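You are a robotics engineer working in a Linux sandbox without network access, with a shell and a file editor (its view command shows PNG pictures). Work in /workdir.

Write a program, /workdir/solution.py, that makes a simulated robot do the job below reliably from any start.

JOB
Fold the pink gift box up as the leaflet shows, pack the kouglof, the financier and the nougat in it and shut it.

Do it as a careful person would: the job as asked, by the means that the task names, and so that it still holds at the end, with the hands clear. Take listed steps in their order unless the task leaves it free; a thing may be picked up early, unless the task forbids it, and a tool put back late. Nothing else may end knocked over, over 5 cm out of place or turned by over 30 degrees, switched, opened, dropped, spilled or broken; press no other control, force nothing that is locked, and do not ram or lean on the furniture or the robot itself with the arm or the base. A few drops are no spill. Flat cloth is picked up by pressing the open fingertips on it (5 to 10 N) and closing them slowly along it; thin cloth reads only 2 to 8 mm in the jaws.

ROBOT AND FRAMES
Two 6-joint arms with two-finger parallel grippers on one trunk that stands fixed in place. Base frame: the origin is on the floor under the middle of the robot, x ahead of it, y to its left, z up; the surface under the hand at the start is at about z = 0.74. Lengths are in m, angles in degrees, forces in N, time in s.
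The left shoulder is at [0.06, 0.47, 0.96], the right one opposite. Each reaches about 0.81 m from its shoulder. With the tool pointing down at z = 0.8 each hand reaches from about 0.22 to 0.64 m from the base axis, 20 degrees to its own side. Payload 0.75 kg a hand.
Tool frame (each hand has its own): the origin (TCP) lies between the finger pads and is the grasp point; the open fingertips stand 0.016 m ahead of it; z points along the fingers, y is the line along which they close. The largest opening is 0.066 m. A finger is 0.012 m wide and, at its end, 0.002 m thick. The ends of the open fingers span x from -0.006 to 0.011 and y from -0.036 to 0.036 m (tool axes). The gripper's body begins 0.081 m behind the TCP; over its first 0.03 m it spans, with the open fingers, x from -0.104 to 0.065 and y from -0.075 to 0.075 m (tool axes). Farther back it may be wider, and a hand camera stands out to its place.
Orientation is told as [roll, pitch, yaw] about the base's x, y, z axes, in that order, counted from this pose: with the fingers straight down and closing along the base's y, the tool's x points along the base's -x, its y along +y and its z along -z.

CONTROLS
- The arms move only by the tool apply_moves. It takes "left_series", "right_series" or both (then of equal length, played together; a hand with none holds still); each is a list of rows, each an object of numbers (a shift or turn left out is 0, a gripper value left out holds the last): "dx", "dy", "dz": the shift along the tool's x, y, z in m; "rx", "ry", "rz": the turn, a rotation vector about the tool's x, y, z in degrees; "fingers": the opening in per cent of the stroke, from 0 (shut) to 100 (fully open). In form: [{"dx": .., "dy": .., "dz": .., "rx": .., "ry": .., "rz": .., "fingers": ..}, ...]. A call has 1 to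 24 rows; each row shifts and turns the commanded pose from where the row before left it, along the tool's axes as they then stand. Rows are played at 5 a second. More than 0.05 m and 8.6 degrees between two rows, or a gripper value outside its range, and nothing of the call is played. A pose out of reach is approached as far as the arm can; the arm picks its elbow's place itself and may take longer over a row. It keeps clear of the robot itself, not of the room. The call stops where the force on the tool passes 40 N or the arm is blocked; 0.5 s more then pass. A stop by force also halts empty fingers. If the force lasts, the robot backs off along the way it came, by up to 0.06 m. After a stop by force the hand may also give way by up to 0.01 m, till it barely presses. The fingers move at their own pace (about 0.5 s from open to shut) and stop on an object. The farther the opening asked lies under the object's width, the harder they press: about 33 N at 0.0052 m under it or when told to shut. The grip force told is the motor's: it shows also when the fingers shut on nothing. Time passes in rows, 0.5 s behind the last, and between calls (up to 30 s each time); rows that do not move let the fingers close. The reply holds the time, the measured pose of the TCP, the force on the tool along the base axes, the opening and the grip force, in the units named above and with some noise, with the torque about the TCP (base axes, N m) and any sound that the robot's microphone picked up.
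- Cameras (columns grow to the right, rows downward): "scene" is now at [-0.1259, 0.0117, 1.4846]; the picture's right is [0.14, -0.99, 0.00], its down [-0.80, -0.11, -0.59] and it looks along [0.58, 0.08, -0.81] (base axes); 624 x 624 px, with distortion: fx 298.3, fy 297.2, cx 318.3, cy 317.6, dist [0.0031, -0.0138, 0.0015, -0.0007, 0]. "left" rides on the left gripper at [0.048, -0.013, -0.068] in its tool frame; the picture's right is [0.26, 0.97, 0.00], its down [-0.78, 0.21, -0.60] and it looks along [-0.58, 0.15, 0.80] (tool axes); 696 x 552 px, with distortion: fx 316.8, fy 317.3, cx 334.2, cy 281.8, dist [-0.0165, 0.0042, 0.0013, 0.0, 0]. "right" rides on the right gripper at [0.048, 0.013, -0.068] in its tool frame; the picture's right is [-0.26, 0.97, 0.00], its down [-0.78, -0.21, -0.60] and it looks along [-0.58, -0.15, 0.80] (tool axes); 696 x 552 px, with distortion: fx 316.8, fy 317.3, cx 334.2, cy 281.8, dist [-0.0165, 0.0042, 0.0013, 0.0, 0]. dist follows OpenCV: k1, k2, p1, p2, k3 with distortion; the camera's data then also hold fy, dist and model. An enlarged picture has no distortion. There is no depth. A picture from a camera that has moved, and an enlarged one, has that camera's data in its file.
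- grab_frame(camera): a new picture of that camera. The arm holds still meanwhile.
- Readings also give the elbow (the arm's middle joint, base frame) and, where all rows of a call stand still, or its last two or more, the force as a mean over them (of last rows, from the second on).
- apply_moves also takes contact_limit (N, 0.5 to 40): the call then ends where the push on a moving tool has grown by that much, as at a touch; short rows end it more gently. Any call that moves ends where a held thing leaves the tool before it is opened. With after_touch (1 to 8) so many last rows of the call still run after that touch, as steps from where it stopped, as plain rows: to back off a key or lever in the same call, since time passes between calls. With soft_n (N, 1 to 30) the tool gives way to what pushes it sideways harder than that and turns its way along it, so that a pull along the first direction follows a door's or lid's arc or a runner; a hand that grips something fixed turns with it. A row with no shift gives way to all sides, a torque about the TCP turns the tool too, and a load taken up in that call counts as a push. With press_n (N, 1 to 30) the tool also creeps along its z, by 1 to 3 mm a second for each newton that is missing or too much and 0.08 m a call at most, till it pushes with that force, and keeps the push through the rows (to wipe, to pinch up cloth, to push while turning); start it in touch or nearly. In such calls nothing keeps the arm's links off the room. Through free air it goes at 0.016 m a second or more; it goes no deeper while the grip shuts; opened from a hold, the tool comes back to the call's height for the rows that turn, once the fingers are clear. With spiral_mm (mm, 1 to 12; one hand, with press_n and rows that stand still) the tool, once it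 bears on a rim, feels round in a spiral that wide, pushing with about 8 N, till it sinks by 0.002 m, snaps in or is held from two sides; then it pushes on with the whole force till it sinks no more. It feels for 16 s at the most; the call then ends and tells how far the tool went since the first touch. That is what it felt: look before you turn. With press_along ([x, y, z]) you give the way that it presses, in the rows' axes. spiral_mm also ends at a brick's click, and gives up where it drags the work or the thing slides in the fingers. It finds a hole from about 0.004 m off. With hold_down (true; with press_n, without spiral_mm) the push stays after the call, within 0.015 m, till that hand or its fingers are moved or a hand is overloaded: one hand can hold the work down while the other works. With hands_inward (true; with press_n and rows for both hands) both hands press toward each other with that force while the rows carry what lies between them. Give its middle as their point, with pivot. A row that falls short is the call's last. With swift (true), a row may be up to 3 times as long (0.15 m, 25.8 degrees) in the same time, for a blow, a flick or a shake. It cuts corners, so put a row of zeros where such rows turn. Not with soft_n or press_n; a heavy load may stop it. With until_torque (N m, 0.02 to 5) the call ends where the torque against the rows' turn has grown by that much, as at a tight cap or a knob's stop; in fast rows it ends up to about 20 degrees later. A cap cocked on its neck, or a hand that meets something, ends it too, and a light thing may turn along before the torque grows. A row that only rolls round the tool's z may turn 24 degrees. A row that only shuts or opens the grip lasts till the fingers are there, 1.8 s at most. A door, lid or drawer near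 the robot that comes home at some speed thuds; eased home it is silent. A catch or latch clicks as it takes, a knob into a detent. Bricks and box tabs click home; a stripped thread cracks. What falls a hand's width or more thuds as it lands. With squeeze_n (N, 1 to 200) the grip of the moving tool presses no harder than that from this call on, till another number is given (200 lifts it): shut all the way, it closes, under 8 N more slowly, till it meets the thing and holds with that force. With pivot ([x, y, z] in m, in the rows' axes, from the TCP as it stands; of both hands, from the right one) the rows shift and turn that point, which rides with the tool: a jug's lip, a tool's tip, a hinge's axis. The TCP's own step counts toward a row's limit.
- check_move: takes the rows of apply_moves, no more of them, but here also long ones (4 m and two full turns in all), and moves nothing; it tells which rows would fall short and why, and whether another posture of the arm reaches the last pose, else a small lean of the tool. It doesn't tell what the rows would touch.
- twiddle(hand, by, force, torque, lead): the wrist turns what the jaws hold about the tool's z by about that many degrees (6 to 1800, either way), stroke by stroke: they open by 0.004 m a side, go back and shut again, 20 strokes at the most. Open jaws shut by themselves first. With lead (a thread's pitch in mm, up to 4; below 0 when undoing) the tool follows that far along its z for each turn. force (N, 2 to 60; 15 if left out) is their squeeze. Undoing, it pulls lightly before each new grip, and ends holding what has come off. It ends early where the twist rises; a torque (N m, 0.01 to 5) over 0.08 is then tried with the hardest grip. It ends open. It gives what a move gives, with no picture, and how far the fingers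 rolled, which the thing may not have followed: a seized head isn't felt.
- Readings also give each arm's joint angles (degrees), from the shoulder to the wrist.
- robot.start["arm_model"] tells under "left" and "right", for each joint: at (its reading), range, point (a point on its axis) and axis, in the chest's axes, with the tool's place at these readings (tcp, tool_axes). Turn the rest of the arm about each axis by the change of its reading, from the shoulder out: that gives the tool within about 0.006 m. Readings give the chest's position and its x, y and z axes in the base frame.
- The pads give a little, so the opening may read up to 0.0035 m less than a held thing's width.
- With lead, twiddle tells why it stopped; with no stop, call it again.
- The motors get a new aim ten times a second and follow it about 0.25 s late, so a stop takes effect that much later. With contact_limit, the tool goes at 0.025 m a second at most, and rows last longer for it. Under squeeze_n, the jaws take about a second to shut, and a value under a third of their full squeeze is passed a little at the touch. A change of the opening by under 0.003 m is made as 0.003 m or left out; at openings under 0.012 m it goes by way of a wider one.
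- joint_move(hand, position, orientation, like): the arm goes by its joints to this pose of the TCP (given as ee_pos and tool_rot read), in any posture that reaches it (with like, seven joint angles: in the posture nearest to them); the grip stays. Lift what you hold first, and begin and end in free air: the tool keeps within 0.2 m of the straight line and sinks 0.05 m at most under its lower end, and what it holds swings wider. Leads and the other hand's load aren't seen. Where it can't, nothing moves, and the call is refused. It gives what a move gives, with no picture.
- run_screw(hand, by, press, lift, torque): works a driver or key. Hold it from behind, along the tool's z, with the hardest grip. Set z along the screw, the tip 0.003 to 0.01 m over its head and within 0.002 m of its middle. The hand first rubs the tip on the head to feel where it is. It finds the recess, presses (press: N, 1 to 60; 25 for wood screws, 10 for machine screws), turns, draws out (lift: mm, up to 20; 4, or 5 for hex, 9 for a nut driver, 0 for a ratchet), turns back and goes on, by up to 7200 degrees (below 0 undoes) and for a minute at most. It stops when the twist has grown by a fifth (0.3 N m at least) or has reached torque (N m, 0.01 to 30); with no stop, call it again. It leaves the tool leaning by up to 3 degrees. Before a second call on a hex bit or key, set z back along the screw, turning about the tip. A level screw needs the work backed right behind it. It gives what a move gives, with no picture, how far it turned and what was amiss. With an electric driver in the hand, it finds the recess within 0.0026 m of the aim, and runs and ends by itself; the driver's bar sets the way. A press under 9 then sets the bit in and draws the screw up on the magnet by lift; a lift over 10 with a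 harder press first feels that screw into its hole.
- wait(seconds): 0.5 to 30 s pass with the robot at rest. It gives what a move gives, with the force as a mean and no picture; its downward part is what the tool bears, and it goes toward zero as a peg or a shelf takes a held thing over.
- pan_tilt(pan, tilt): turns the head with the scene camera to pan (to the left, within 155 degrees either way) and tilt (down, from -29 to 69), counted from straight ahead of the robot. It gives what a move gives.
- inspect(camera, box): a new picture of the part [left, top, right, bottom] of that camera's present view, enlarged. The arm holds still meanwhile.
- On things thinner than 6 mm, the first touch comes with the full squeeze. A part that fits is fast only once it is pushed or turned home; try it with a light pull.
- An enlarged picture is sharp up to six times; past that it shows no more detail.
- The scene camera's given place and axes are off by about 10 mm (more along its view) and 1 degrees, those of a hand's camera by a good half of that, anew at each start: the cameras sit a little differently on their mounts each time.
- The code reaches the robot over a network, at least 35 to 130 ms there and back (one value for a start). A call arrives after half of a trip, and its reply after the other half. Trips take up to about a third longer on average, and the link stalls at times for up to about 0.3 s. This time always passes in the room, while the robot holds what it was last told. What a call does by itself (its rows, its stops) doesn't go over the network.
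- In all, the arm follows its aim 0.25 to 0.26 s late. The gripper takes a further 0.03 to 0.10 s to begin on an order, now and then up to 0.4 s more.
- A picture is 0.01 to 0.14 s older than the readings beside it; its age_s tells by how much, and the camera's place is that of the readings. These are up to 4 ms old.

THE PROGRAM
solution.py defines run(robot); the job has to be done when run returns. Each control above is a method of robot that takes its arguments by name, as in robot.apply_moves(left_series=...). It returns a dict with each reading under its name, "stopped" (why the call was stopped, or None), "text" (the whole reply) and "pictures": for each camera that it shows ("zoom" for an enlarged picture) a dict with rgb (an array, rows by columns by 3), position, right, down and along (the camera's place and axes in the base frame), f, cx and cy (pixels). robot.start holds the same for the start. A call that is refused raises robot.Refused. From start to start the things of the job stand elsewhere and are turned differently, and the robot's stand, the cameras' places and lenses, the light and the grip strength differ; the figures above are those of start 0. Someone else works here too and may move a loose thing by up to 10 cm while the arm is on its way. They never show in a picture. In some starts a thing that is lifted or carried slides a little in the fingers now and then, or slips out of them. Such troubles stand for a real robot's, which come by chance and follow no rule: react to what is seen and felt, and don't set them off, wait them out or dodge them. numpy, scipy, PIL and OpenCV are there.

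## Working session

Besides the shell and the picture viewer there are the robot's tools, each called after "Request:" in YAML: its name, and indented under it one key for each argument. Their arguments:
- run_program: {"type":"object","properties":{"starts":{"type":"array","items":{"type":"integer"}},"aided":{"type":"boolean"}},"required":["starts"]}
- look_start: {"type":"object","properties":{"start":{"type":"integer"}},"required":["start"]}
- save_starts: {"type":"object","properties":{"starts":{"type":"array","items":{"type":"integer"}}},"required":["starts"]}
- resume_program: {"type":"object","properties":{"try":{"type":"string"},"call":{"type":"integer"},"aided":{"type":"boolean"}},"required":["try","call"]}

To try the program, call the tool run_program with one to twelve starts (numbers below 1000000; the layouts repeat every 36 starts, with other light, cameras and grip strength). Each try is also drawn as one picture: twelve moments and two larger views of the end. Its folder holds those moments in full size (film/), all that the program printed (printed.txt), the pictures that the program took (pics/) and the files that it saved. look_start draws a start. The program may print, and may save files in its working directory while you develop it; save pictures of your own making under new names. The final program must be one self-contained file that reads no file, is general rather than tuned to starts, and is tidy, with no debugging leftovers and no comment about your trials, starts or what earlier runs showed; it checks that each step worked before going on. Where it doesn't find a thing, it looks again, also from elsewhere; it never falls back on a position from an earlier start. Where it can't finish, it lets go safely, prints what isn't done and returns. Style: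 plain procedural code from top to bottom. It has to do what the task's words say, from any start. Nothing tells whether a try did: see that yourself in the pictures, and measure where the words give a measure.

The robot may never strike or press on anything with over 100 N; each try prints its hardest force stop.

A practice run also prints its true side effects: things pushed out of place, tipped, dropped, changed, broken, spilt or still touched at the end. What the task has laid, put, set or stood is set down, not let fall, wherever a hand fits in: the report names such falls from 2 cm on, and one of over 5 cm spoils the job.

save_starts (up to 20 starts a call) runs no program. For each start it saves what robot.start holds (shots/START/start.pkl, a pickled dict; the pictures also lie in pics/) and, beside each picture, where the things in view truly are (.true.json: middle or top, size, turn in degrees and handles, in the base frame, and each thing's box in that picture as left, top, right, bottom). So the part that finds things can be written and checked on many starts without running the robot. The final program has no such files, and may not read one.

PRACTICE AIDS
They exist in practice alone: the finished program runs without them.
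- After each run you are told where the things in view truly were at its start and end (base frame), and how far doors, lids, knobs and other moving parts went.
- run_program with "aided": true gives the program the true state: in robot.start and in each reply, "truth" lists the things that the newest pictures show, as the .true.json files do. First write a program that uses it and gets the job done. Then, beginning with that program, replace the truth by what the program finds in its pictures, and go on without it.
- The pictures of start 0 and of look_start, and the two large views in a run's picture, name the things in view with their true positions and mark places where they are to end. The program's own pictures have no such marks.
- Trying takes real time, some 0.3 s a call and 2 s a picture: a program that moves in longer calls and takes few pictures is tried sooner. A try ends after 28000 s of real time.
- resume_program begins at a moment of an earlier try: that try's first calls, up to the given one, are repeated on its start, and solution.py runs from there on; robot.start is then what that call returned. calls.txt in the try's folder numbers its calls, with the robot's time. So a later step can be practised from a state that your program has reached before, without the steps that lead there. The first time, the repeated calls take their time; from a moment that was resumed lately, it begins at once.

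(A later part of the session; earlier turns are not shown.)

View /tmp/all.png

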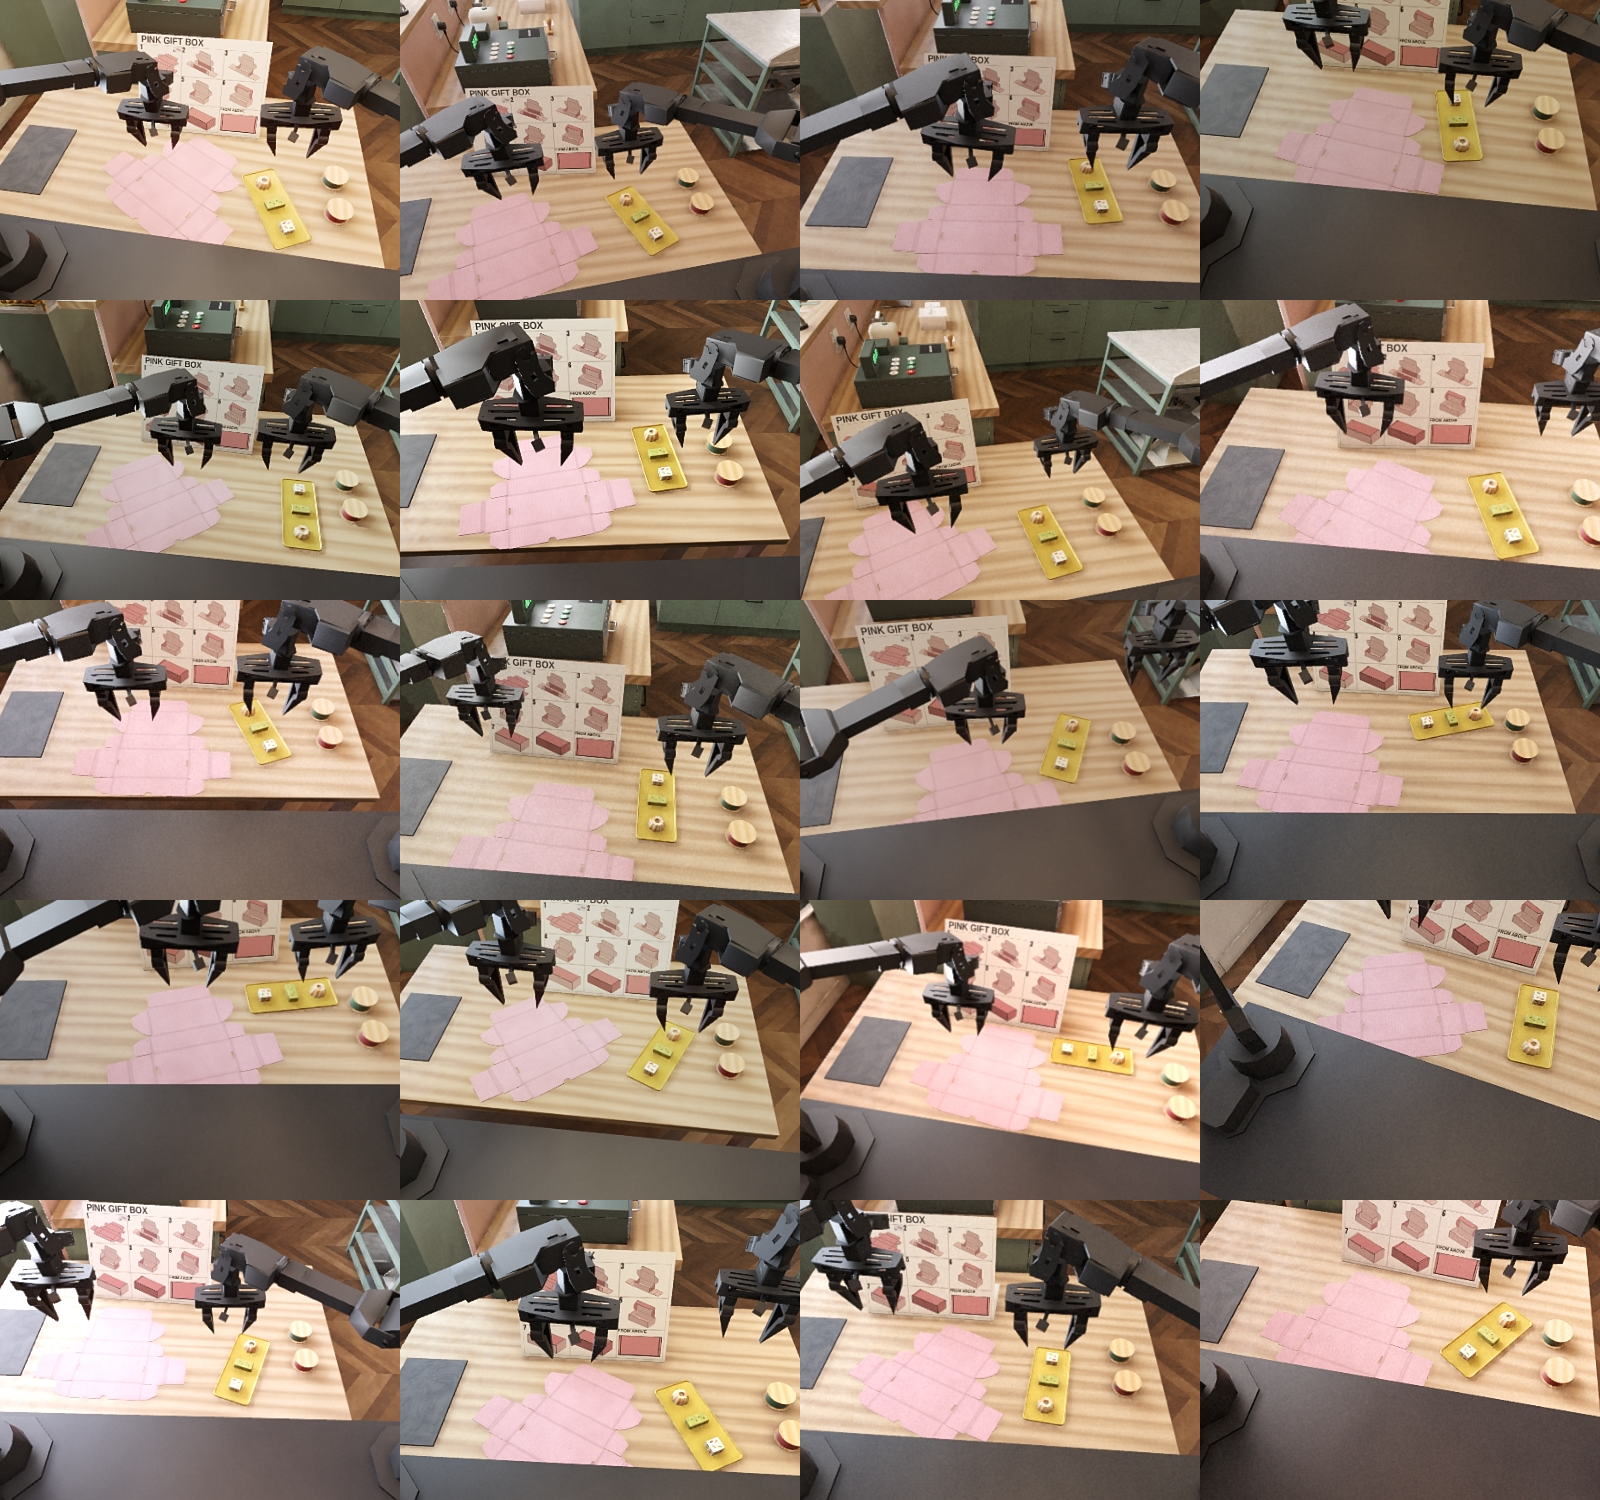

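```bash
cd /workdir; cat > solution.py <<'E'
import numpy as np
def run(robot):
    r=robot.apply_moves(left_series=[dict(dy=0.04,dx=0.01,dz=-0.005)]*6,right_series=[dict(dy=-0.04,dx=0.01,dz=-0.005)]*6)
    print(r['text']); print(r.keys(), r['pictures'].keys())
    r=robot.pan_tilt(pan=10,tilt=45)
    print(r['text']); print(r.keys(), r['pictures'].keys())
    r=robot.grab_frame(camera='scene')
    print(r['text']); print(r.keys(), r['pictures'].keys())
    p=r['pictures']['scene']
    def proj(X):
        d=np.array(X)-p['position']; z=d@p['along']
        return p['cx']+p['f']*(d@p['right'])/z, p['cy']+p['f']*(d@p['down'])/z
    for t in r['truth']: print(t)
    c=proj([0.72,0.14,0.87]); print(c)
    u,v=int(c[0]),int(c[1])
    r=robot.inspect(camera='scene',box=[u-70,v-70,u+70,v+70])
    for du in (-30,30):
        for dv in (-20,20):
            r=robot.inspect(camera='scene',box=[u+du-40,v+dv-40,u+du+40,v+dv+40])
    c=proj([0.45,0.15,0.74]); u,v=int(c[0]),int(c[1])
    r=robot.inspect(camera='scene',box=[u-90,v-90,u+90,v+90])
E
```

```text
(no output)
```

Request:
run_program:
  starts: [8]
  aided: true

```text
start 8: the program ran to its end; ended at 4 s after 9 calls; force stops 0; side effects: none; picture: runs/003_start8/film.png
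truly, at the start (base frame, m): pink gift box middle [0.377, 0.146, 0.741], turned -91.0 degrees; kouglof middle [0.586, -0.151, 0.755], turned 110.0 degrees; pink gift box inside top [0.381, 0.146, 0.743], turned -91.0 degrees; financier middle [0.51, -0.178, 0.753], turned 110.0 degrees; nougat middle [0.435, -0.205, 0.754], turned 110.0 degrees; pink gift box front wall middle [0.297, 0.148, 0.741], turned to 0.0 degrees (shut 90.0, open 0.0); pink gift box right front ear middle [0.295, 0.021, 0.741], turned to -0.0 degrees (shut 90.0, open 0.0); pink gift box back wall middle [0.458, 0.145, 0.741], turned to -0.0 degrees (shut 90.0, open 0.0); pink gift box left front ear middle [0.3, 0.275, 0.741], turned to -0.0 degrees (shut 90.0, open 0.0); pink gift box right outer wall middle [0.374, 0.009, 0.741], turned to -0.0 degrees (shut 90.0, open 0.0); pink gift box right inner wall middle [0.373, -0.055, 0.741], turned to 0.0 degrees (shut 90.0, open 0.0); pink gift box left outer wall middle [0.38, 0.284, 0.741], turned to -0.0 degrees (shut 90.0, open 0.0); pink gift box right wall top middle [0.374, -0.023, 0.741], turned to -0.0 degrees (shut 90.0, open 0.0); pink gift box right back ear middle [0.454, 0.018, 0.741], turned to 0.0 degrees (shut 90.0, open 0.0); pink gift box left wall top middle [0.38, 0.316, 0.741], turned to -0.0 degrees (shut 90.0, open 0.0); pink gift box left back ear middle [0.458, 0.272, 0.741], turned to 0.0 degrees (shut 90.0, open 0.0)
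truly, at the end (base frame, m): pink gift box middle [0.377, 0.146, 0.741], turned -91.0 degrees; kouglof middle [0.586, -0.151, 0.755], turned 110.0 degrees; pink gift box inside top [0.381, 0.146, 0.743], turned -91.0 degrees; financier middle [0.51, -0.178, 0.753], turned 110.0 degrees; nougat middle [0.435, -0.205, 0.754], turned 110.0 degrees; pink gift box left front ear middle [0.3, 0.275, 0.741], turned to -0.0 degrees (shut 90.0, open 0.0); pink gift box left inner wall middle [0.381, 0.348, 0.741], turned to -0.0 degrees (shut 90.0, open 0.0); pink gift box left wall top middle [0.38, 0.316, 0.741], turned to -0.0 degrees (shut 90.0, open 0.0); pink gift box left outer wall middle [0.38, 0.284, 0.741], turned to -0.0 degrees (shut 90.0, open 0.0); twine spool middle [0.465, -0.39, 0.757], turned 180.0 degrees; pink gift box left back ear middle [0.458, 0.272, 0.741], turned to 0.0 degrees (shut 90.0, open 0.0); pink gift box front wall middle [0.297, 0.148, 0.741], turned to 0.0 degrees (shut 90.0, open 0.0); pink gift box left lid wing middle [0.539, 0.261, 0.741], turned to 0.0 degrees (shut 90.0, open 0.0); pink gift box back wall middle [0.458, 0.145, 0.741], turned to -0.0 degrees (shut 90.0, open 0.0); twine spool middle [0.585, -0.39, 0.757], turned 180.0 degrees; slate platter middle [0.535, 0.57, 0.743], turned -90.0 degrees
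truly, parts that move: pink gift box front wall turns from 90 (shut) to 0 (open) degrees: 0 at the start, 0 to 0 on the way, 0 at the end; pink gift box right front ear turns from 90 (shut) to 0 (open) degrees: -0 at the start, -0 to -0 on the way, -0 at the end; pink gift box back wall turns from 90 (shut) to 0 (open) degrees: -0 at the start, -0 to -0 on the way, -0 at the end; pink gift box left front ear turns from 90 (shut) to 0 (open) degrees: -0 at the start, -0 to -0 on the way, -0 at the end; pink gift box right outer wall turns from 90 (shut) to 0 (open) degrees: -0 at the start, -0 to -0 on the way, -0 at the end; pink gift box right inner wall turns from 90 (shut) to 0 (open) degrees: 0 at the start, 0 to 0 on the way, 0 at the end; pink gift box left outer wall turns from 90 (shut) to 0 (open) degrees: -0 at the start, -0 to -0 on the way, -0 at the end; pink gift box right wall top turns from 90 (shut) to 0 (open) degrees: -0 at the start, -0 to -0 on the way, -0 at the end
'pink gift box inside', 'top': [0.381, 0.146, 0.743], 'size': [0.172, 0.076], 'yaw': -91.0}
{'name': 'financier', 'centre': [0.51, -0.178, 0.753], 'size': [0.056, 0.028, 0.018], 'yaw': 110.0, 'tilt': 0, 'foot_top_z': [0.744, 0.762]}
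{'name': 'nougat', 'centre': [0.435, -0.205, 0.754], 'size': [0.032, 0.032, 0.021], 'yaw': 110.0, 'tilt': 0, 'foot_top_z': [0.744, 0.765]}
{'name': 'pink gift box left front ear', 'centre': [0.3, 0.275, 0.741], 'handles': [[0.304, 0.292, 0.741]], 'moves': 'turns', 'axis': [1.0, -0.02, 0.0], 'pivot': [0.298, 0.253, 0.741], 'now': -0.0, 'shut_open': [90.0, 0.0]}
{'name': 'pink gift box left inner wall', 'centre': [0.381, 0.348, 0.741], 'handles': [[0.381, 0.369, 0.741]], 'moves': 'turns', 'axis': [1.0, -0.02, 0.0], 'pivot': [0.38, 0.32, 0.741], 'now': -0.0, 'shut_open': [90.0, 0.0]}
{'name': 'pink gift box left wall top', 'centre': [0.38, 0.316, 0.741], 'moves': 'turns', 'axis': [1.0, -0.02, 0.0], 'pivot': [0.38, 0.313, 0.741], 'now': -0.0, 'shut_open': [90.0, 0.0]}
{'name': 'pink gift box left outer wall', 'centre': [0.38, 0.284, 0.741], 'moves': 'turns', 'axis': [1.0, -0.02, 0.0], 'pivot': [0.379, 0.255, 0.741], 'now': -0.0, 'shut_open': [90.0, 0.0]}
{'name': 'twine spool', 'centre': [0.465, -0.39, 0.757], 'size': [0.072, 0.072, 0.034], 'yaw': 180.0, 'tilt': 0, 'foot_top_z': [0.74, 0.774]}
{'name': 'pink gift box left back ear', 'centre': [0.458, 0.272, 0.741], 'handles': [[0.455, 0.289, 0.741]], 'moves': 'turns', 'axis': [1.0, -0.02, 0.0], 'pivot': [0.46, 0.25, 0.741], 'now': 0.0, 'shut_open': [90.0, 0.0]}
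{'name': 'pink gift box front wall', 'centre': [0.297, 0.148, 0.741], 'moves': 'turns', 'axis': [0.02, 1.0, 0.0], 'pivot': [0.325, 0.147, 0.741], 'now': 0.0, 'shut_open': [90.0, 0.0]}
{'name': 'pink gift box left lid wing', 'centre': [0.539, 0.261, 0.741], 'handles': [[0.55, 0.281, 0.741]], 'moves': 'turns', 'axis': [1.0, -0.02, 0.0], 'pivot': [0.537, 0.24, 0.741], 'now': 0.0, 'shut_open': [90.0, 0.0]}
{'name': 'pink gift box back wall', 'centre': [0.458, 0.145, 0.741], 'moves': 'turns', 'axis': [-0.02, -1.0, 0.0], 'pivot': [0.428, 0.145, 0.741], 'now': -0.0, 'shut_open': [90.0, 0.0]}
{'name': 'twine spool', 'centre': [0.585, -0.39, 0.757], 'size': [0.072, 0.072, 0.034], 'yaw': 180.0, 'tilt': 0, 'foot_top_z': [0.74, 0.774]}
{'name': 'slate platter', 'centre': [0.535, 0.57, 0.743], 'size': [0.18, 0.28, 0.006], 'yaw': -90.0, 'tilt': 0, 'foot_top_z': [0.74, 0.746]}
(np.float64(324.8965608528685), np.float64(273.7341123622811))
```

```bash
cd /workdir; ls runs/003_start8/pics; head -c 3500 runs/003_start8/printed.txt; cat runs/003_start8/calls.txt
```

```text
000_left.json
000_left.png
000_right.json
000_right.png
000_scene.json
000_scene.png
003_scene.json
003_scene.png
004_zoom.json
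004_zoom.png
005_zoom.json
005_zoom.png
006_zoom.json
006_zoom.png
007_zoom.json
007_zoom.png
008_zoom.json
008_zoom.png
009_zoom.json
009_zoom.png
clock: 1.8
left_ee_pos: [0.2657, 0.3796, 1.04]
left_tool_rot: [0.3, 0.4, -0.1]
left_ft_force: [2.4, 0.0, 1.5]
left_moment: [-0.03, -0.05, 0.07]
left_finger_gap: 0.0659
left_finger_force: 0.0
left_joint angles: [23.8, -25.1, 0.0, 118.4, -0.1, 87.2, 23.6]
left_elbow: [-0.0069, 0.4991, 1.2571]
right_ee_pos: [0.266, -0.3806, 1.0628]
right_tool_rot: [-0.2, 0.2, 0.0]
right_ft_force: [1.9, 0.8, 0.7]
right_moment: [0.05, -0.04, -0.05]
right_finger_gap: 0.0659
right_finger_force: 0.0
right_joint angles: [23.6, -25.3, 0.0, 114.1, -0.1, 91.5, 23.5]
right_elbow: [-0.0082, -0.5001, 1.2569]
left joints allow a turn about the tool's z of: [190.0, -150.0]
right joints allow a turn about the tool's z of: [150.0, -190.0]
chest position: [0.0001, 0.0, 0.9601]
chest axes: [[1.0, 0.0, 0.0], [0.0, 1.0, 0.0], [0.0, 0.0, 1.0]]
head pan, tilt: [0.4, 59.8]
dict_keys(['stopped', 'text', 'clock', 'left_ee_pos', 'left_tool_rot', 'left_ft_force', 'left_moment', 'left_finger_gap', 'left_finger_force', 'left_joint angles', 'left_elbow', 'right_ee_pos', 'right_tool_rot', 'right_ft_force', 'right_moment', 'right_finger_gap', 'right_finger_force', 'right_joint angles', 'right_elbow', "left joints allow a turn about the tool's z of", "right joints allow a turn about the tool's z of", 'chest position', 'chest axes', 'head pan, tilt', 'truth', 'pictures']) dict_keys([])
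clock: 3.1
left_ee_pos: [0.2652, 0.3802, 1.0399]
left_tool_rot: [0.3, 0.4, -0.2]
left_ft_force: [2.4, -1.1, 1.0]
left_moment: [-0.04, -0.05, 0.02]
left_finger_gap: 0.0659
left_finger_force: 0.1
left_joint angles: [23.7, -25.2, 0.0, 118.5, -0.1, 87.2, 23.5]
left_elbow: [-0.0082, 0.4999, 1.257]
right_ee_pos: [0.2655, -0.3816, 1.0626]
right_tool_rot: [-0.2, 0.3, 0.2]
right_ft_force: [1.5, 1.9, 0.6]
right_moment: [0.04, -0.04, 0.0]
right_finger_gap: 0.0659
right_finger_force: 0.1
right_joint angles: [23.4, -25.4, 0.0, 114.3, -0.1, 91.5, 23.1]
right_elbow: [-0.0089, -0.4998, 1.2571]
chest position: [0.0001, 0.0, 0.9601]
chest axes: [[1.0, 0.0, 0.0], [0.0, 1.0, 0.0], [0.0, 0.0, 1.0]]
head pan, tilt: [10.0, 44.9]
dict_keys(['stopped', 'text', 'clock', 'left_ee_pos', 'left_tool_rot', 'left_ft_force', 'left_moment', 'left_finger_gap', 'left_finger_force', 'left_joint angles', 'left_elbow', 'right_ee_pos', 'right_tool_rot', 'right_ft_force', 'right_moment', 'right_finger_gap', 'right_finger_force', 'right_joint angles', 'right_elbow', 'chest position', 'chest axes', 'head pan, tilt', 'truth', 'pictures']) dict_keys([])
taken
dict_keys(['stopped', 'text', 'taken', 'truth', 'pictures']) dict_keys(['scene'])
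{'name': 'pink gift box', 'centre': [0.377, 0.146, 0.741], 'size': [0.216, 0.103, 0.003], 'yaw': -91.0, 'tilt': 0, 'foot_top_z': [0.74, 0.743]}
{'name': 'kouglof', 'centre': [0.586, -0.151, 0.755], 'size': [0.046, 0.046, 0.023], 'yaw': 110.0, 'tilt': 0, 'foot_top_z': [0.744, 0.767]}
{'name': 'pink gift box inside', 'top': [0.381, 0.146, 0.743], 'size': [0.172, 0.076], 'yaw': -91.0}
{'name': 'financier', 'centre': [0.51, -0.178, 0.753], 'size': [0.056, 0.028, 0.018], 'yaw': 110.0, 'tilt': 0, 'foot_top_z': [0.744, 0.762]}
{'name': 'nougat', 'centre': [0.435, -0.205, 0.754], 'size': [0.032, 0.032, 0.021], 'yaw': 110.0, 'tilt': 0, 'foot_top_z': [0.744, 0.765]}
{'name': 'pink gift box left front ear', 'centre': [0.3, 0.275, 0.741], 'handles': [[0.304, 0.292, 0.741]], 'moves': 'turns', 'axis': [1.0, -0.02, 0.0], 'pivot': [0.298, 0.253, 0.741], 'now': -0.0, 'shut_open': [90.0, 0.0]}
{'name': 'pink gift box left inner wall',1 1.8 s apply_moves
2 3.1 s pan_tilt
3 3.2 s grab_frame
4 3.3 s inspect
5 3.4 s inspect
6 3.5 s inspect
7 3.6 s inspect
8 3.7 s inspect
9 3.9 s inspect
```

View /workdir/runs/003_start8/pics/004_zoom.png

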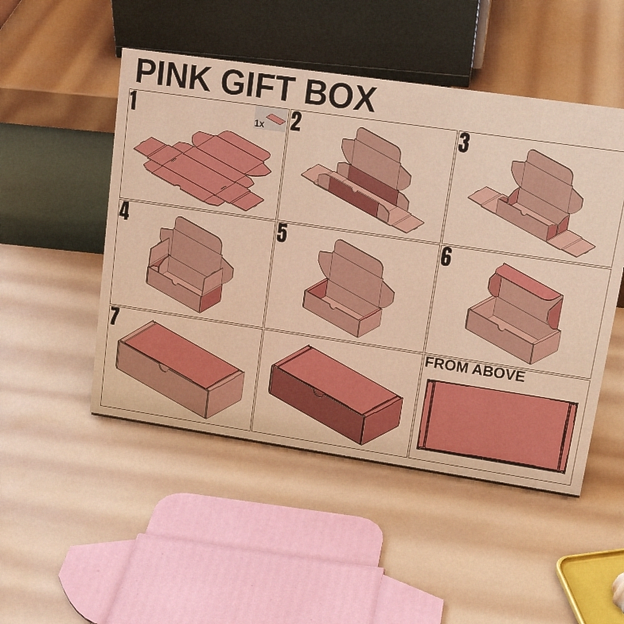

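```bash
cd /workdir; python3 -c "
from PIL import Image
W=Image.new('RGB',(1248,1248))
for i,(x,y) in zip((5,6,7,8),((0,0),(0,1),(1,0),(1,1))):
    W.paste(Image.open(f'runs/003_start8/pics/00{i}_zoom.png'),(624*x,624*y))
W.save('/tmp/leaf.png')"
```

```text
(no output)
```

View /tmp/leaf.png

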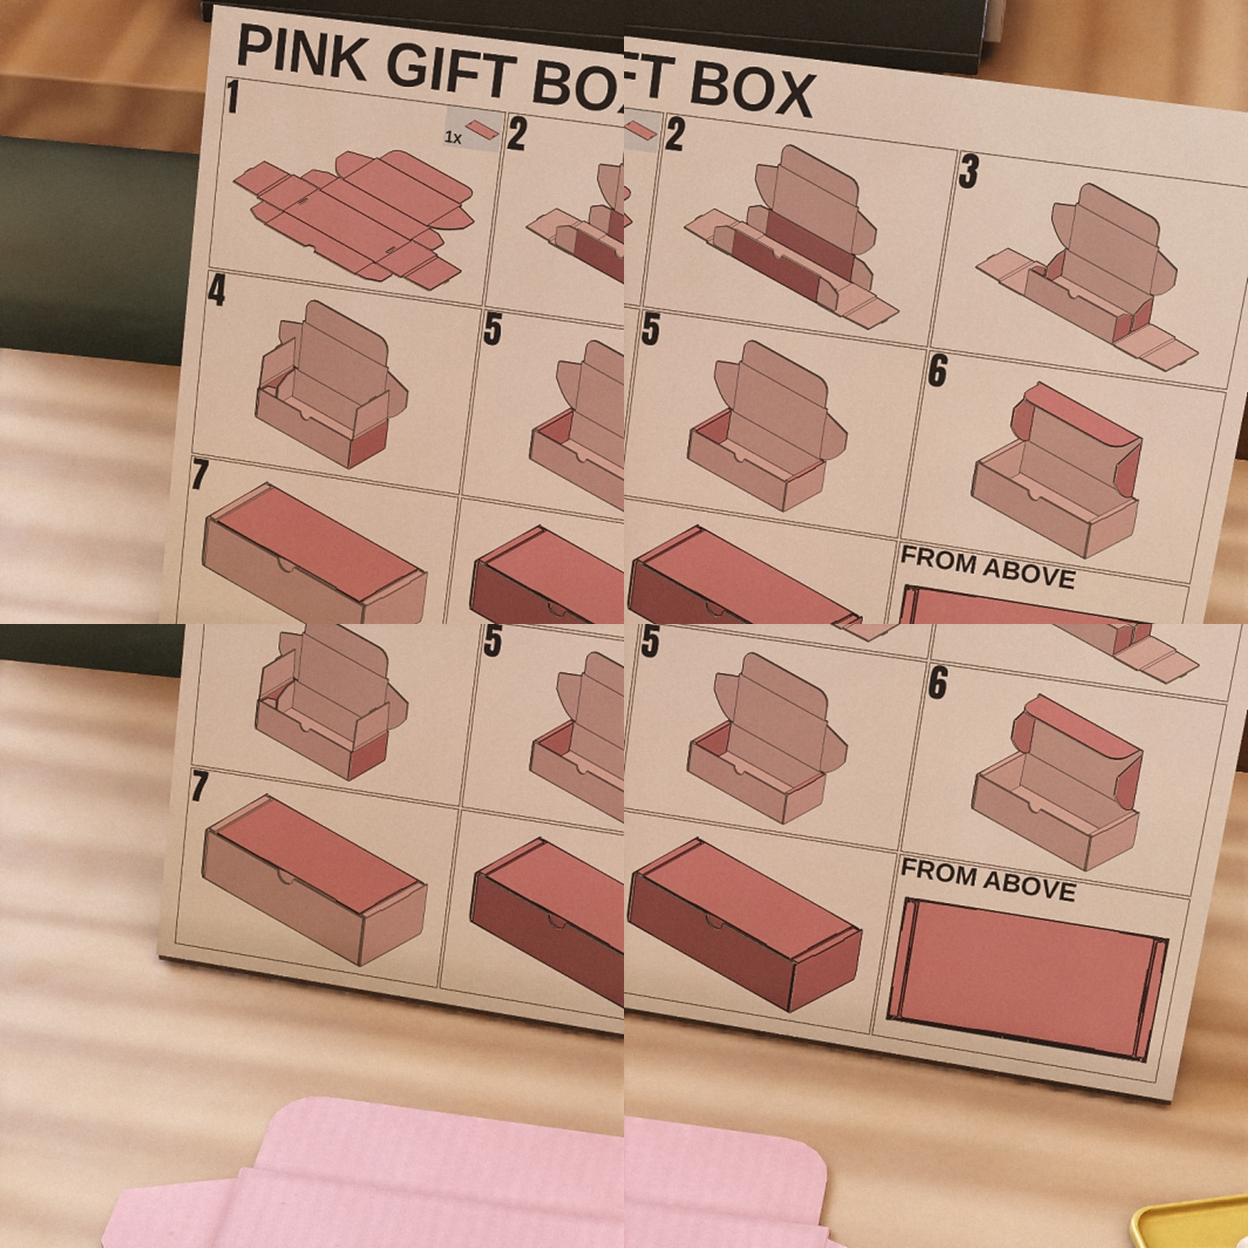

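View /workdir/runs/003_start8/pics/009_zoom.png

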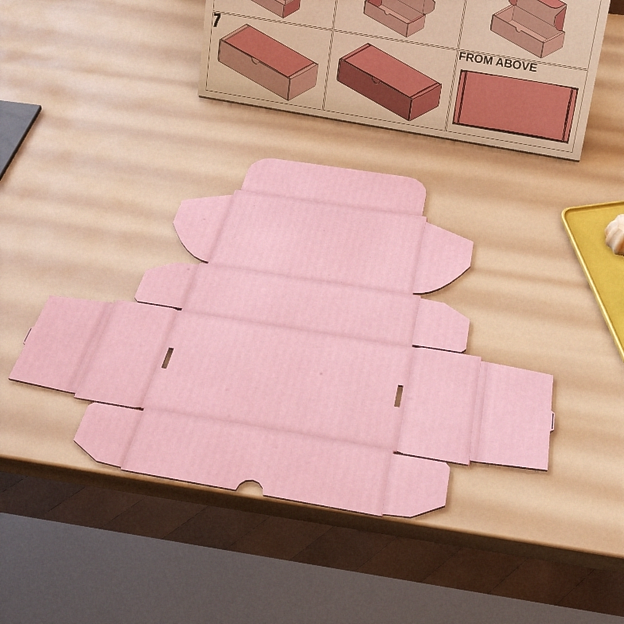

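```bash
cd /workdir; cat > /tmp/g.py <<'E'
import json,glob,numpy as np,collections
acc=collections.defaultdict(lambda:collections.defaultdict(list))
oth=collections.defaultdict(list)
for s in range(20):
    d={}
    for f in glob.glob(f'shots/{s}/pics/*.true.json'):
        for x in json.load(open(f))['things']: d[x['name']]=x
    b=d['pink gift box']; c=np.array(b['centre'])
    a=np.radians(b['yaw'])
    # refine yaw
    U=np.array([np.cos(a),np.sin(a),0]);V=np.array([-np.sin(a),np.cos(a),0])
    R=np.array([U,V,[0,0,1]])
    for n,x in d.items():
        if n.startswith('pink'):
            for k in('centre','pivot','top'):
                if k in x: acc[n][k].append(R@(np.array(x[k])-c))
            if 'handles' in x: acc[n]['h'].append(R@(np.array(x['handles'][0])-c))
            if 'axis' in x: acc[n]['axis'].append(R@np.array(x['axis'])/1000)
            if 'shut_open' in x: acc[n]['so'].append(np.array(x['shut_open'])/1000)
        else: oth[n].append((s,x['centre'],x['size'],x['yaw']))
for n in sorted(acc):
    print(n[9:],len(next(iter(acc[n].values()))),{k:np.round(np.mean(v,0)*1000,1).tolist() for k,v in acc[n].items()})
for n in oth:
    if n not in('kouglof','financier','nougat','gold cake dish'): print(n,oth[n][:12])
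E
python3 /tmp/g.py; python3 -c "
import cv2,scipy,numpy;print(cv2.__version__,scipy.__version__,numpy.__version__)
try:
  import matplotlib;print(matplotlib.__version__)
except Exception as e: print(e)"; which gcc cc g++
```

```text
 box 20 {'centre': [0.0, 0.0, 0.0]}
 box back wall 18 {'centre': [-0.0, 80.8, 0.0], 'pivot': [-0.0, 51.4, 0.0], 'axis': [1.0, -0.0, 0.0], 'so': [90.0, 0.0]}
 box front wall 15 {'centre': [-0.0, -80.2, 0.0], 'pivot': [-0.1, -51.5, 0.0], 'axis': [-1.0, 0.0, 0.0], 'so': [90.0, 0.0]}
 box inside 20 {'top': [-0.0, 3.9, 2.0]}
 box left back ear 12 {'centre': [-127.2, 79.4, 0.0], 'pivot': [-104.8, 81.6, 0.0], 'h': [-144.2, 75.8, 0.0], 'axis': [0.0, 1.0, 0.0], 'so': [90.0, 0.0]}
 box left front ear 10 {'centre': [-127.6, -78.9, 0.0], 'pivot': [-104.9, -80.9, 0.0], 'h': [-144.6, -75.0, 0.0], 'axis': [0.0, 1.0, 0.0], 'so': [90.0, 0.0]}
 box left inner wall 3 {'centre': [-201.4, 0.6, 0.0], 'pivot': [-173.4, 0.7, 0.0], 'h': [-222.3, 1.1, 0.0], 'axis': [0.0, 1.0, 0.0], 'so': [90.0, 0.0]}
 box left lid wing 5 {'centre': [-117.2, 160.4, 0.0], 'pivot': [-96.6, 158.4, 0.0], 'h': [-137.4, 171.0, 0.0], 'axis': [0.0, 1.0, 0.0], 'so': [90.0, 0.0]}
 box left outer wall 16 {'centre': [-137.5, 0.3, 0.0], 'pivot': [-108.2, 0.2, 0.0], 'axis': [0.0, 1.0, 0.0], 'so': [90.0, 0.0]}
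 box left wall top 6 {'centre': [-170.2, 0.7, 0.0], 'pivot': [-166.4, 0.6, 0.0], 'axis': [0.0, 1.0, 0.0], 'so': [90.0, 0.0]}
 box lid 9 {'centre': [0.2, 159.4, 0.0], 'pivot': [0.2, 109.3, 0.0], 'axis': [1.0, -0.0, 0.0], 'so': [90.0, 0.0]}
 box right back ear 17 {'centre': [127.5, 78.9, 0.0], 'pivot': [105.0, 81.0, 0.0], 'h': [144.5, 74.8, 0.0], 'axis': [-0.0, -1.0, 0.0], 'so': [90.0, 0.0]}
 box right front ear 13 {'centre': [127.4, -79.2, 0.0], 'pivot': [104.9, -81.2, 0.0], 'h': [144.3, -75.1, 0.0], 'axis': [-0.0, -1.0, 0.0], 'so': [90.0, 0.0]}
 box right inner wall 15 {'centre': [201.3, -0.4, 0.0], 'pivot': [173.1, -0.1, 0.0], 'h': [222.1, -0.2, 0.0], 'axis': [-0.0, -1.0, 0.0], 'so': [90.0, 0.0]}
 box right lid wing 10 {'centre': [118.3, 159.5, 0.0], 'pivot': [97.0, 157.7, 0.0], 'h': [138.2, 169.8, 0.0], 'axis': [-0.0, -1.0, 0.0], 'so': [90.0, 0.0]}
 box right outer wall 18 {'centre': [137.5, -0.1, 0.0], 'pivot': [108.4, -0.3, 0.0], 'axis': [-0.0, -1.0, 0.0], 'so': [90.0, 0.0]}
 box right wall top 16 {'centre': [169.8, -0.3, 0.0], 'pivot': [166.2, -0.1, 0.0], 'axis': [-0.0, -1.0, 0.0], 'so': [90.0, 0.0]}
 box tuck flap 4 {'centre': [0.3, 234.6, 0.0], 'pivot': [0.3, 209.0, 0.0], 'h': [0.3, 252.2, 0.0], 'axis': [1.0, -0.0, 0.0], 'so': [90.0, 0.0]}
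twine spool [(5, [0.585, -0.34, 0.757], [0.072, 0.072, 0.034], 180.0), (6, [0.535, -0.44, 0.757], [0.072, 0.072, 0.034], 180.0), (7, [0.315, -0.44, 0.757], [0.072, 0.072, 0.034], 180.0), (10, [0.315, -0.44, 0.757], [0.072, 0.072, 0.034], 180.0), (11, [0.535, -0.34, 0.757], [0.072, 0.072, 0.034], 180.0), (12, [0.365, -0.44, 0.757], [0.072, 0.072, 0.034], 180.0), (13, [0.465, -0.29, 0.757], [0.072, 0.072, 0.034], 180.0), (16, [0.415, -0.29, 0.757], [0.072, 0.072, 0.034], 180.0), (19, [0.435, -0.29, 0.757], [0.072, 0.072, 0.034], 180.0)]
leaflet [(9, [0.712, 0.209, 0.873], [0.42, 0.193, 0.265], -92.0)]
4.12.0 1.16.1 2.3.5
No module named 'matplotlib'which: no gcc in (/usr/local/sbin:/usr/local/bin:/usr/sbin:/usr/bin:/sbin:/bin)
which: no cc in (/usr/local/sbin:/usr/local/bin:/usr/sbin:/usr/bin:/sbin:/bin)
which: no g++ in (/usr/local/sbin:/usr/local/bin:/usr/sbin:/usr/bin:/sbin:/bin)
```

```bash
mkdir -p /workdir/dev; cd /workdir/dev; cat > lib0.py <<'E'
import math, pickle
import numpy as np
import cv2
from scipy.spatial.transform import Rotation as Rot
R0=np.diag([-1.,1,-1])
def rpy2R(r): return Rot.from_euler('xyz',r,degrees=True).as_matrix()@R0
def R2rpy(R): return Rot.from_matrix(R@R0).as_euler('xyz',degrees=True)
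def unit(v):
    v=np.asarray(v,float); return v/np.linalg.norm(v)
def frame(z,y):
    z=unit(z); y=np.asarray(y,float); y=unit(y-z*(y@z)); return np.column_stack([np.cross(y,z),y,z])
class S: pass
def init(robot):
    S.robot=robot; S.r=robot.start; S.cmd={}; S.log=[]; S.truth={}
    for h in('left','right'):
        S.cmd[h]=meas(h)
    note(robot.start)
def note(r):
    for t in r.get('truth',[]): S.truth[t['name'].replace('pink gift box ','')]=t
    if 'clock' in r: S.r=r
    return r
def meas(h): return np.array(S.r[h+'_ee_pos']),rpy2R(S.r[h+'_tool_rot'])
def rows_between(a,b,n):
    (p0,Ra),(p1,Rb)=a,b
    w=Rot.from_matrix(Ra.T@Rb).as_rotvec()
    return [(p0+(p1-p0)*(i+1)/n,Ra@Rot.from_rotvec(w*(i+1)/n).as_matrix()) for i in range(n)]
def nsteps(a,b,step,turn=8):
    return max(1,math.ceil(np.linalg.norm(b[0]-a[0])/step-1e-9),math.ceil(np.degrees(Rot.from_matrix(a[1].T@b[1]).magnitude())/turn))
def play(paths,grip=None,**kw):
    n=max(len(p) for p in paths.values())
    for k in range(0,n,24):
        args={}
        for h,p in paths.items():
            rows=[]
            for i in range(k,min(n,k+24)):
                q=p[min(i,len(p)-1)]; c=S.cmd[h]
                d=c[1].T@(q[0]-c[0]); w=Rot.from_matrix(c[1].T@q[1]).as_rotvec(degrees=True)
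                row=dict(zip(('dx','dy','dz','rx','ry','rz'),map(float,[*d,*w])))
                if len(q)>2 and q[2] is not None: row['fingers']=float(q[2])
                elif grip and h in grip: row['fingers']=float(grip[h])
                rows.append(row); S.cmd[h]=(q[0],q[1])
            args[h+'_series']=rows
        r=note(S.robot.apply_moves(**args,**kw))
        if r['stopped']:
            print('STOPPED',r['stopped']); break
    return r
def go(step=0.04,grip=None,**kw):
    t={h:kw.pop(h) for h in('left','right') if h in kw}
    t={h:(np.array(p,float),R) for h,(p,R) in t.items()}
    n=max(nsteps(S.cmd[h],t[h],step) for h in t)
    return play({h:rows_between(S.cmd[h],t[h],n) for h in t},grip=grip,**kw)
def fingers(**g):
    return play({h:[S.cmd[h]]*2 for h in g},grip=g)
def show(h,tag=''):
    p,R=meas(h); c=S.cmd[h]
    e=Rot.from_matrix(R@c[1].T).as_rotvec(degrees=True)
    print(tag,h,'p',np.round(p*1000,1),'m-c',np.round((p-c[0])*1000,1),np.round(e,1),'F',S.r[h+'_ft_force'],'gap',S.r[h+'_finger_gap'])
def proj(p,X):
    d=np.array(X)-p['position']; z=d@p['along']
    return p['cx']+p['f']*(d@p['right'])/z, p['cy']+p['f']*(d@p['down'])/z
def snap(cam,tag=''):
    r=note(S.robot.grab_frame(camera=cam)); p=r['pictures'][cam]
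    if cam=='scene': S.scene=p
    S.log.append((tag,cam,p,{k:v for k,v in S.r.items() if k not in('pictures','truth','text')},dict(S.cmd),r.get('truth')))
    return p
def zoom(X,half=52,tag=''):
    u,v=proj(S.scene,X); u,v=int(u),int(v)
    r=note(S.robot.inspect(camera='scene',box=[u-half,v-half,u+half,v+half])); p=r['pictures']['zoom']
    S.log.append((tag,'zoom',p,{k:v for k,v in S.r.items() if k not in('pictures','truth','text')},dict(S.cmd),r.get('truth')))
    S.last=r.get('truth',[])
    return p
def angles(tag=''):
    print(tag,'|',', '.join('%s %.0f'%(t['name'][14:],t['now']) for t in S.last if 'now' in t and abs(t['now'])>0.4),[ (t['centre'],t['yaw'],t['tilt']) for t in S.last if t['name']=='pink gift box'])
def dump(): pickle.dump(S.log,open('log.pkl','wb'))
E
cat > e1.py <<'E'
def run(robot):
    init(robot); S.scene=robot.start['pictures']['scene']
    print({k:type(v) for k,v in S.scene.items()})
    go(right=([0.28,-0.35,1.0],R0))
    show('right')
    P=np.array([0.36,0.1,1.0])
    for i,(z,y) in enumerate([([0,0,-1],[0,1,0]),([0,-1,0],[-1,0,0]),([0,-1,0],[0,0,-1]),([0,-1,0],[1,0,0])]):
        R=frame(z,y)
        if i==0: R=rpy2R([0,0,-20])
        go(left=(P,R)); show('left',i); print(S.r['left_joint angles'])
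        zoom(P-0.08*R[:,2],60)
        snap('left')
        if i==2:
            fingers(left=0); show('left'); zoom(P-0.08*R[:,2],60); snap('left'); fingers(left=100)
    dump()
E
cat > mk.sh <<'E'
#!/bin/bash
cd /workdir/dev; cat "$@" > ../solution.py
E
chmod +x mk.sh; ./mk.sh lib0.py e1.py
```

```text
(no output)
```

Request:
run_program:
  starts: [8]
  aided: true

```text
start 8: the program ran to its end; ended at 17 s after 17 calls; force stops 0; side effects: none; picture: runs/004_start8/film.png
truly, at the start (base frame, m): pink gift box middle [0.377, 0.146, 0.741], turned -91.0 degrees; kouglof middle [0.586, -0.151, 0.755], turned 110.0 degrees; pink gift box inside top [0.381, 0.146, 0.743], turned -91.0 degrees; financier middle [0.51, -0.178, 0.753], turned 110.0 degrees; nougat middle [0.435, -0.205, 0.754], turned 110.0 degrees; pink gift box front wall middle [0.297, 0.148, 0.741], turned to 0.0 degrees (shut 90.0, open 0.0); pink gift box right front ear middle [0.295, 0.021, 0.741], turned to -0.0 degrees (shut 90.0, open 0.0); pink gift box back wall middle [0.458, 0.145, 0.741], turned to -0.0 degrees (shut 90.0, open 0.0); pink gift box left front ear middle [0.3, 0.275, 0.741], turned to -0.0 degrees (shut 90.0, open 0.0); pink gift box right outer wall middle [0.374, 0.009, 0.741], turned to -0.0 degrees (shut 90.0, open 0.0); pink gift box right inner wall middle [0.373, -0.055, 0.741], turned to 0.0 degrees (shut 90.0, open 0.0); pink gift box left outer wall middle [0.38, 0.284, 0.741], turned to -0.0 degrees (shut 90.0, open 0.0); pink gift box right wall top middle [0.374, -0.023, 0.741], turned to -0.0 degrees (shut 90.0, open 0.0); pink gift box right back ear middle [0.454, 0.018, 0.741], turned to 0.0 degrees (shut 90.0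, open 0.0); pink gift box left wall top middle [0.38, 0.316, 0.741], turned to -0.0 degrees (shut 90.0, open 0.0); pink gift box left back ear middle [0.458, 0.272, 0.741], turned to 0.0 degrees (shut 90.0, open 0.0)
truly, at the end (base frame, m): pink gift box middle [0.377, 0.146, 0.741], turned -91.0 degrees; kouglof middle [0.586, -0.151, 0.755], turned 110.0 degrees; pink gift box inside top [0.381, 0.146, 0.743], turned -91.0 degrees; financier middle [0.51, -0.178, 0.753], turned 110.0 degrees; nougat middle [0.435, -0.205, 0.754], turned 110.0 degrees; pink gift box front wall middle [0.297, 0.148, 0.741], turned to 0.0 degrees (shut 90.0, open 0.0); pink gift box right outer wall middle [0.374, 0.009, 0.741], turned to -0.0 degrees (shut 90.0, open 0.0); pink gift box right front ear middle [0.295, 0.021, 0.741], turned to -0.0 degrees (shut 90.0, open 0.0); pink gift box back wall middle [0.458, 0.145, 0.741], turned to -0.0 degrees (shut 90.0, open 0.0); pink gift box right back ear middle [0.454, 0.018, 0.741], turned to 0.0 degrees (shut 90.0, open 0.0); pink gift box right wall top middle [0.374, -0.023, 0.741], turned to -0.0 degrees (shut 90.0, open 0.0); pink gift box right inner wall middle [0.373, -0.055, 0.741], turned to 0.0 degrees (shut 90.0, open 0.0); twine spool middle [0.465, -0.39, 0.757], turned 180.0 degrees; pink gift box lid middle [0.536, 0.143, 0.741], turned to -0.0 degrees (shut 90.0, open 0.0); pink gift box left outer wall middle [0.38, 0.284, 0.741], turned to -0.0 degrees (shut 90.0, open 0.0); pink gift box left front ear middle [0.3, 0.275, 0.741], turned to -0.0 degrees (shut 90.0, open 0.0)
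truly, parts that move: pink gift box front wall turns from 90 (shut) to 0 (open) degrees: 0 at the start, 0 to 0 on the way, 0 at the end; pink gift box right front ear turns from 90 (shut) to 0 (open) degrees: -0 at the start, -0 to -0 on the way, -0 at the end; pink gift box back wall turns from 90 (shut) to 0 (open) degrees: -0 at the start, -0 to -0 on the way, -0 at the end; pink gift box left front ear turns from 90 (shut) to 0 (open) degrees: -0 at the start, -0 to -0 on the way, -0 at the end; pink gift box right outer wall turns from 90 (shut) to 0 (open) degrees: -0 at the start, -0 to -0 on the way, -0 at the end; pink gift box right inner wall turns from 90 (shut) to 0 (open) degrees: 0 at the start, 0 to 0 on the way, 0 at the end; pink gift box left outer wall turns from 90 (shut) to 0 (open) degrees: -0 at the start, -0 to -0 on the way, -0 at the end; pink gift box right wall top turns from 90 (shut) to 0 (open) degrees: -0 at the start, -0 to -0 on the way, -0 at the end
{'position': <class 'numpy.ndarray'>, 'right': <class 'numpy.ndarray'>, 'down': <class 'numpy.ndarray'>, 'along': <class 'numpy.ndarray'>, 'f': <class 'float'>, 'cx': <class 'float'>, 'cy': <class 'float'>, 'fy': <class 'float'>, 'dist': <class 'numpy.ndarray'>, 'model': <class 'str'>, 'age_s': <class 'float'>, 'rgb': <class 'numpy.ndarray'>}
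 right p [ 280.4 -347.1 1000.9] m-c [0.4 2.9 0.9] [ 0.3  0.3 -0.2] F [1.6, 1.3, 0.5] gap 0.0659
0 left p [ 357.1  101.2 1000.4] m-c [-2.9  1.2  0.4] [0.2 0.  0.1] F [-2.5, 3.3, -0.9] gap 0.0659
[51.2, 23.6, 0.0, 68.6, -0.1, 88.1, 31.3]
1 left p [363.2 100.8 996.2] m-c [ 3.2  0.8 -3.8] [0.2 0.7 0.1] F [2.4, -2.1, -2.8] gap 0.0659
[29.3, 18.7, 0.0, 120.9, 113.2, 71.3, 37.1]
2 left p [362.1 100.3 998. ] m-c [ 2.1  0.3 -2. ] [-0.   1.   0.3] F [2.0, -0.6, -1.6] gap 0.0659
[29.4, 18.4, 0.0, 121.1, 113.4, 71.3, -52.4]
 left p [362.  100.3 997.9] m-c [ 2.   0.3 -2.1] [-0.   0.5  0.3] F [1.1, -0.8, -0.4] gap 0.0
3 left p [362.2 100.3 997.4] m-c [ 2.2  0.3 -2.6] [0.2 1.1 0.4] F [1.2, -0.2, -0.8] gap 0.0659
[29.5, 18.3, 0.0, 121.2, 113.5, 70.9, -142.4]
```

```bash
cd /workdir/dev; cat > mont.py <<'E'
#!/usr/bin/env python3
"""mont.py RUN kind [cols] [size] [from] [to] -> /tmp/m.png"""
import sys,glob
from PIL import Image,ImageDraw
run=sorted(glob.glob(f'/workdir/runs/{int(sys.argv[1]):03d}_*'))[0] if sys.argv[1].isdigit() else (sorted(glob.glob('/workdir/runs/*'),key=lambda p:int(p.split('/')[-1].split('_')[0]))[-1] if sys.argv[1]=='L' else sys.argv[1])
kind=sys.argv[2]; cols=int(sys.argv[3]) if len(sys.argv)>3 else 3; sz=int(sys.argv[4]) if len(sys.argv)>4 else 480
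fs=[f for f in glob.glob(run+'/pics/*.png') if any(k in f.split('/')[-1] for k in kind.split(',')) and not f.split('/')[-1].startswith('000')]
fs.sort(key=lambda f:int(f.split('/')[-1].split('_')[0]))
a=int(sys.argv[5]) if len(sys.argv)>5 else 0; b=int(sys.argv[6]) if len(sys.argv)>6 else None
print(run,len(fs)); fs=fs[a:b]
W=Image.new('RGB',(sz*cols,sz*((len(fs)+cols-1)//cols)))
for i,f in enumerate(fs):
    im=Image.open(f); im.thumbnail((sz,sz),Image.LANCZOS); ImageDraw.Draw(im).text((3,3),f.split('/')[-1][:-4],fill=(0,0,255))
    W.paste(im,(sz*(i%cols),sz*(i//cols)))
W.save('/tmp/m.png')
E
chmod +x mont.py; ./mont.py L zoom,left 4 400; ls ../runs/004_start8
```

```text
/workdir/runs/004_start8 10
calls.txt
film
film.png
log.pkl
pics
printed.txt
solution.py
```

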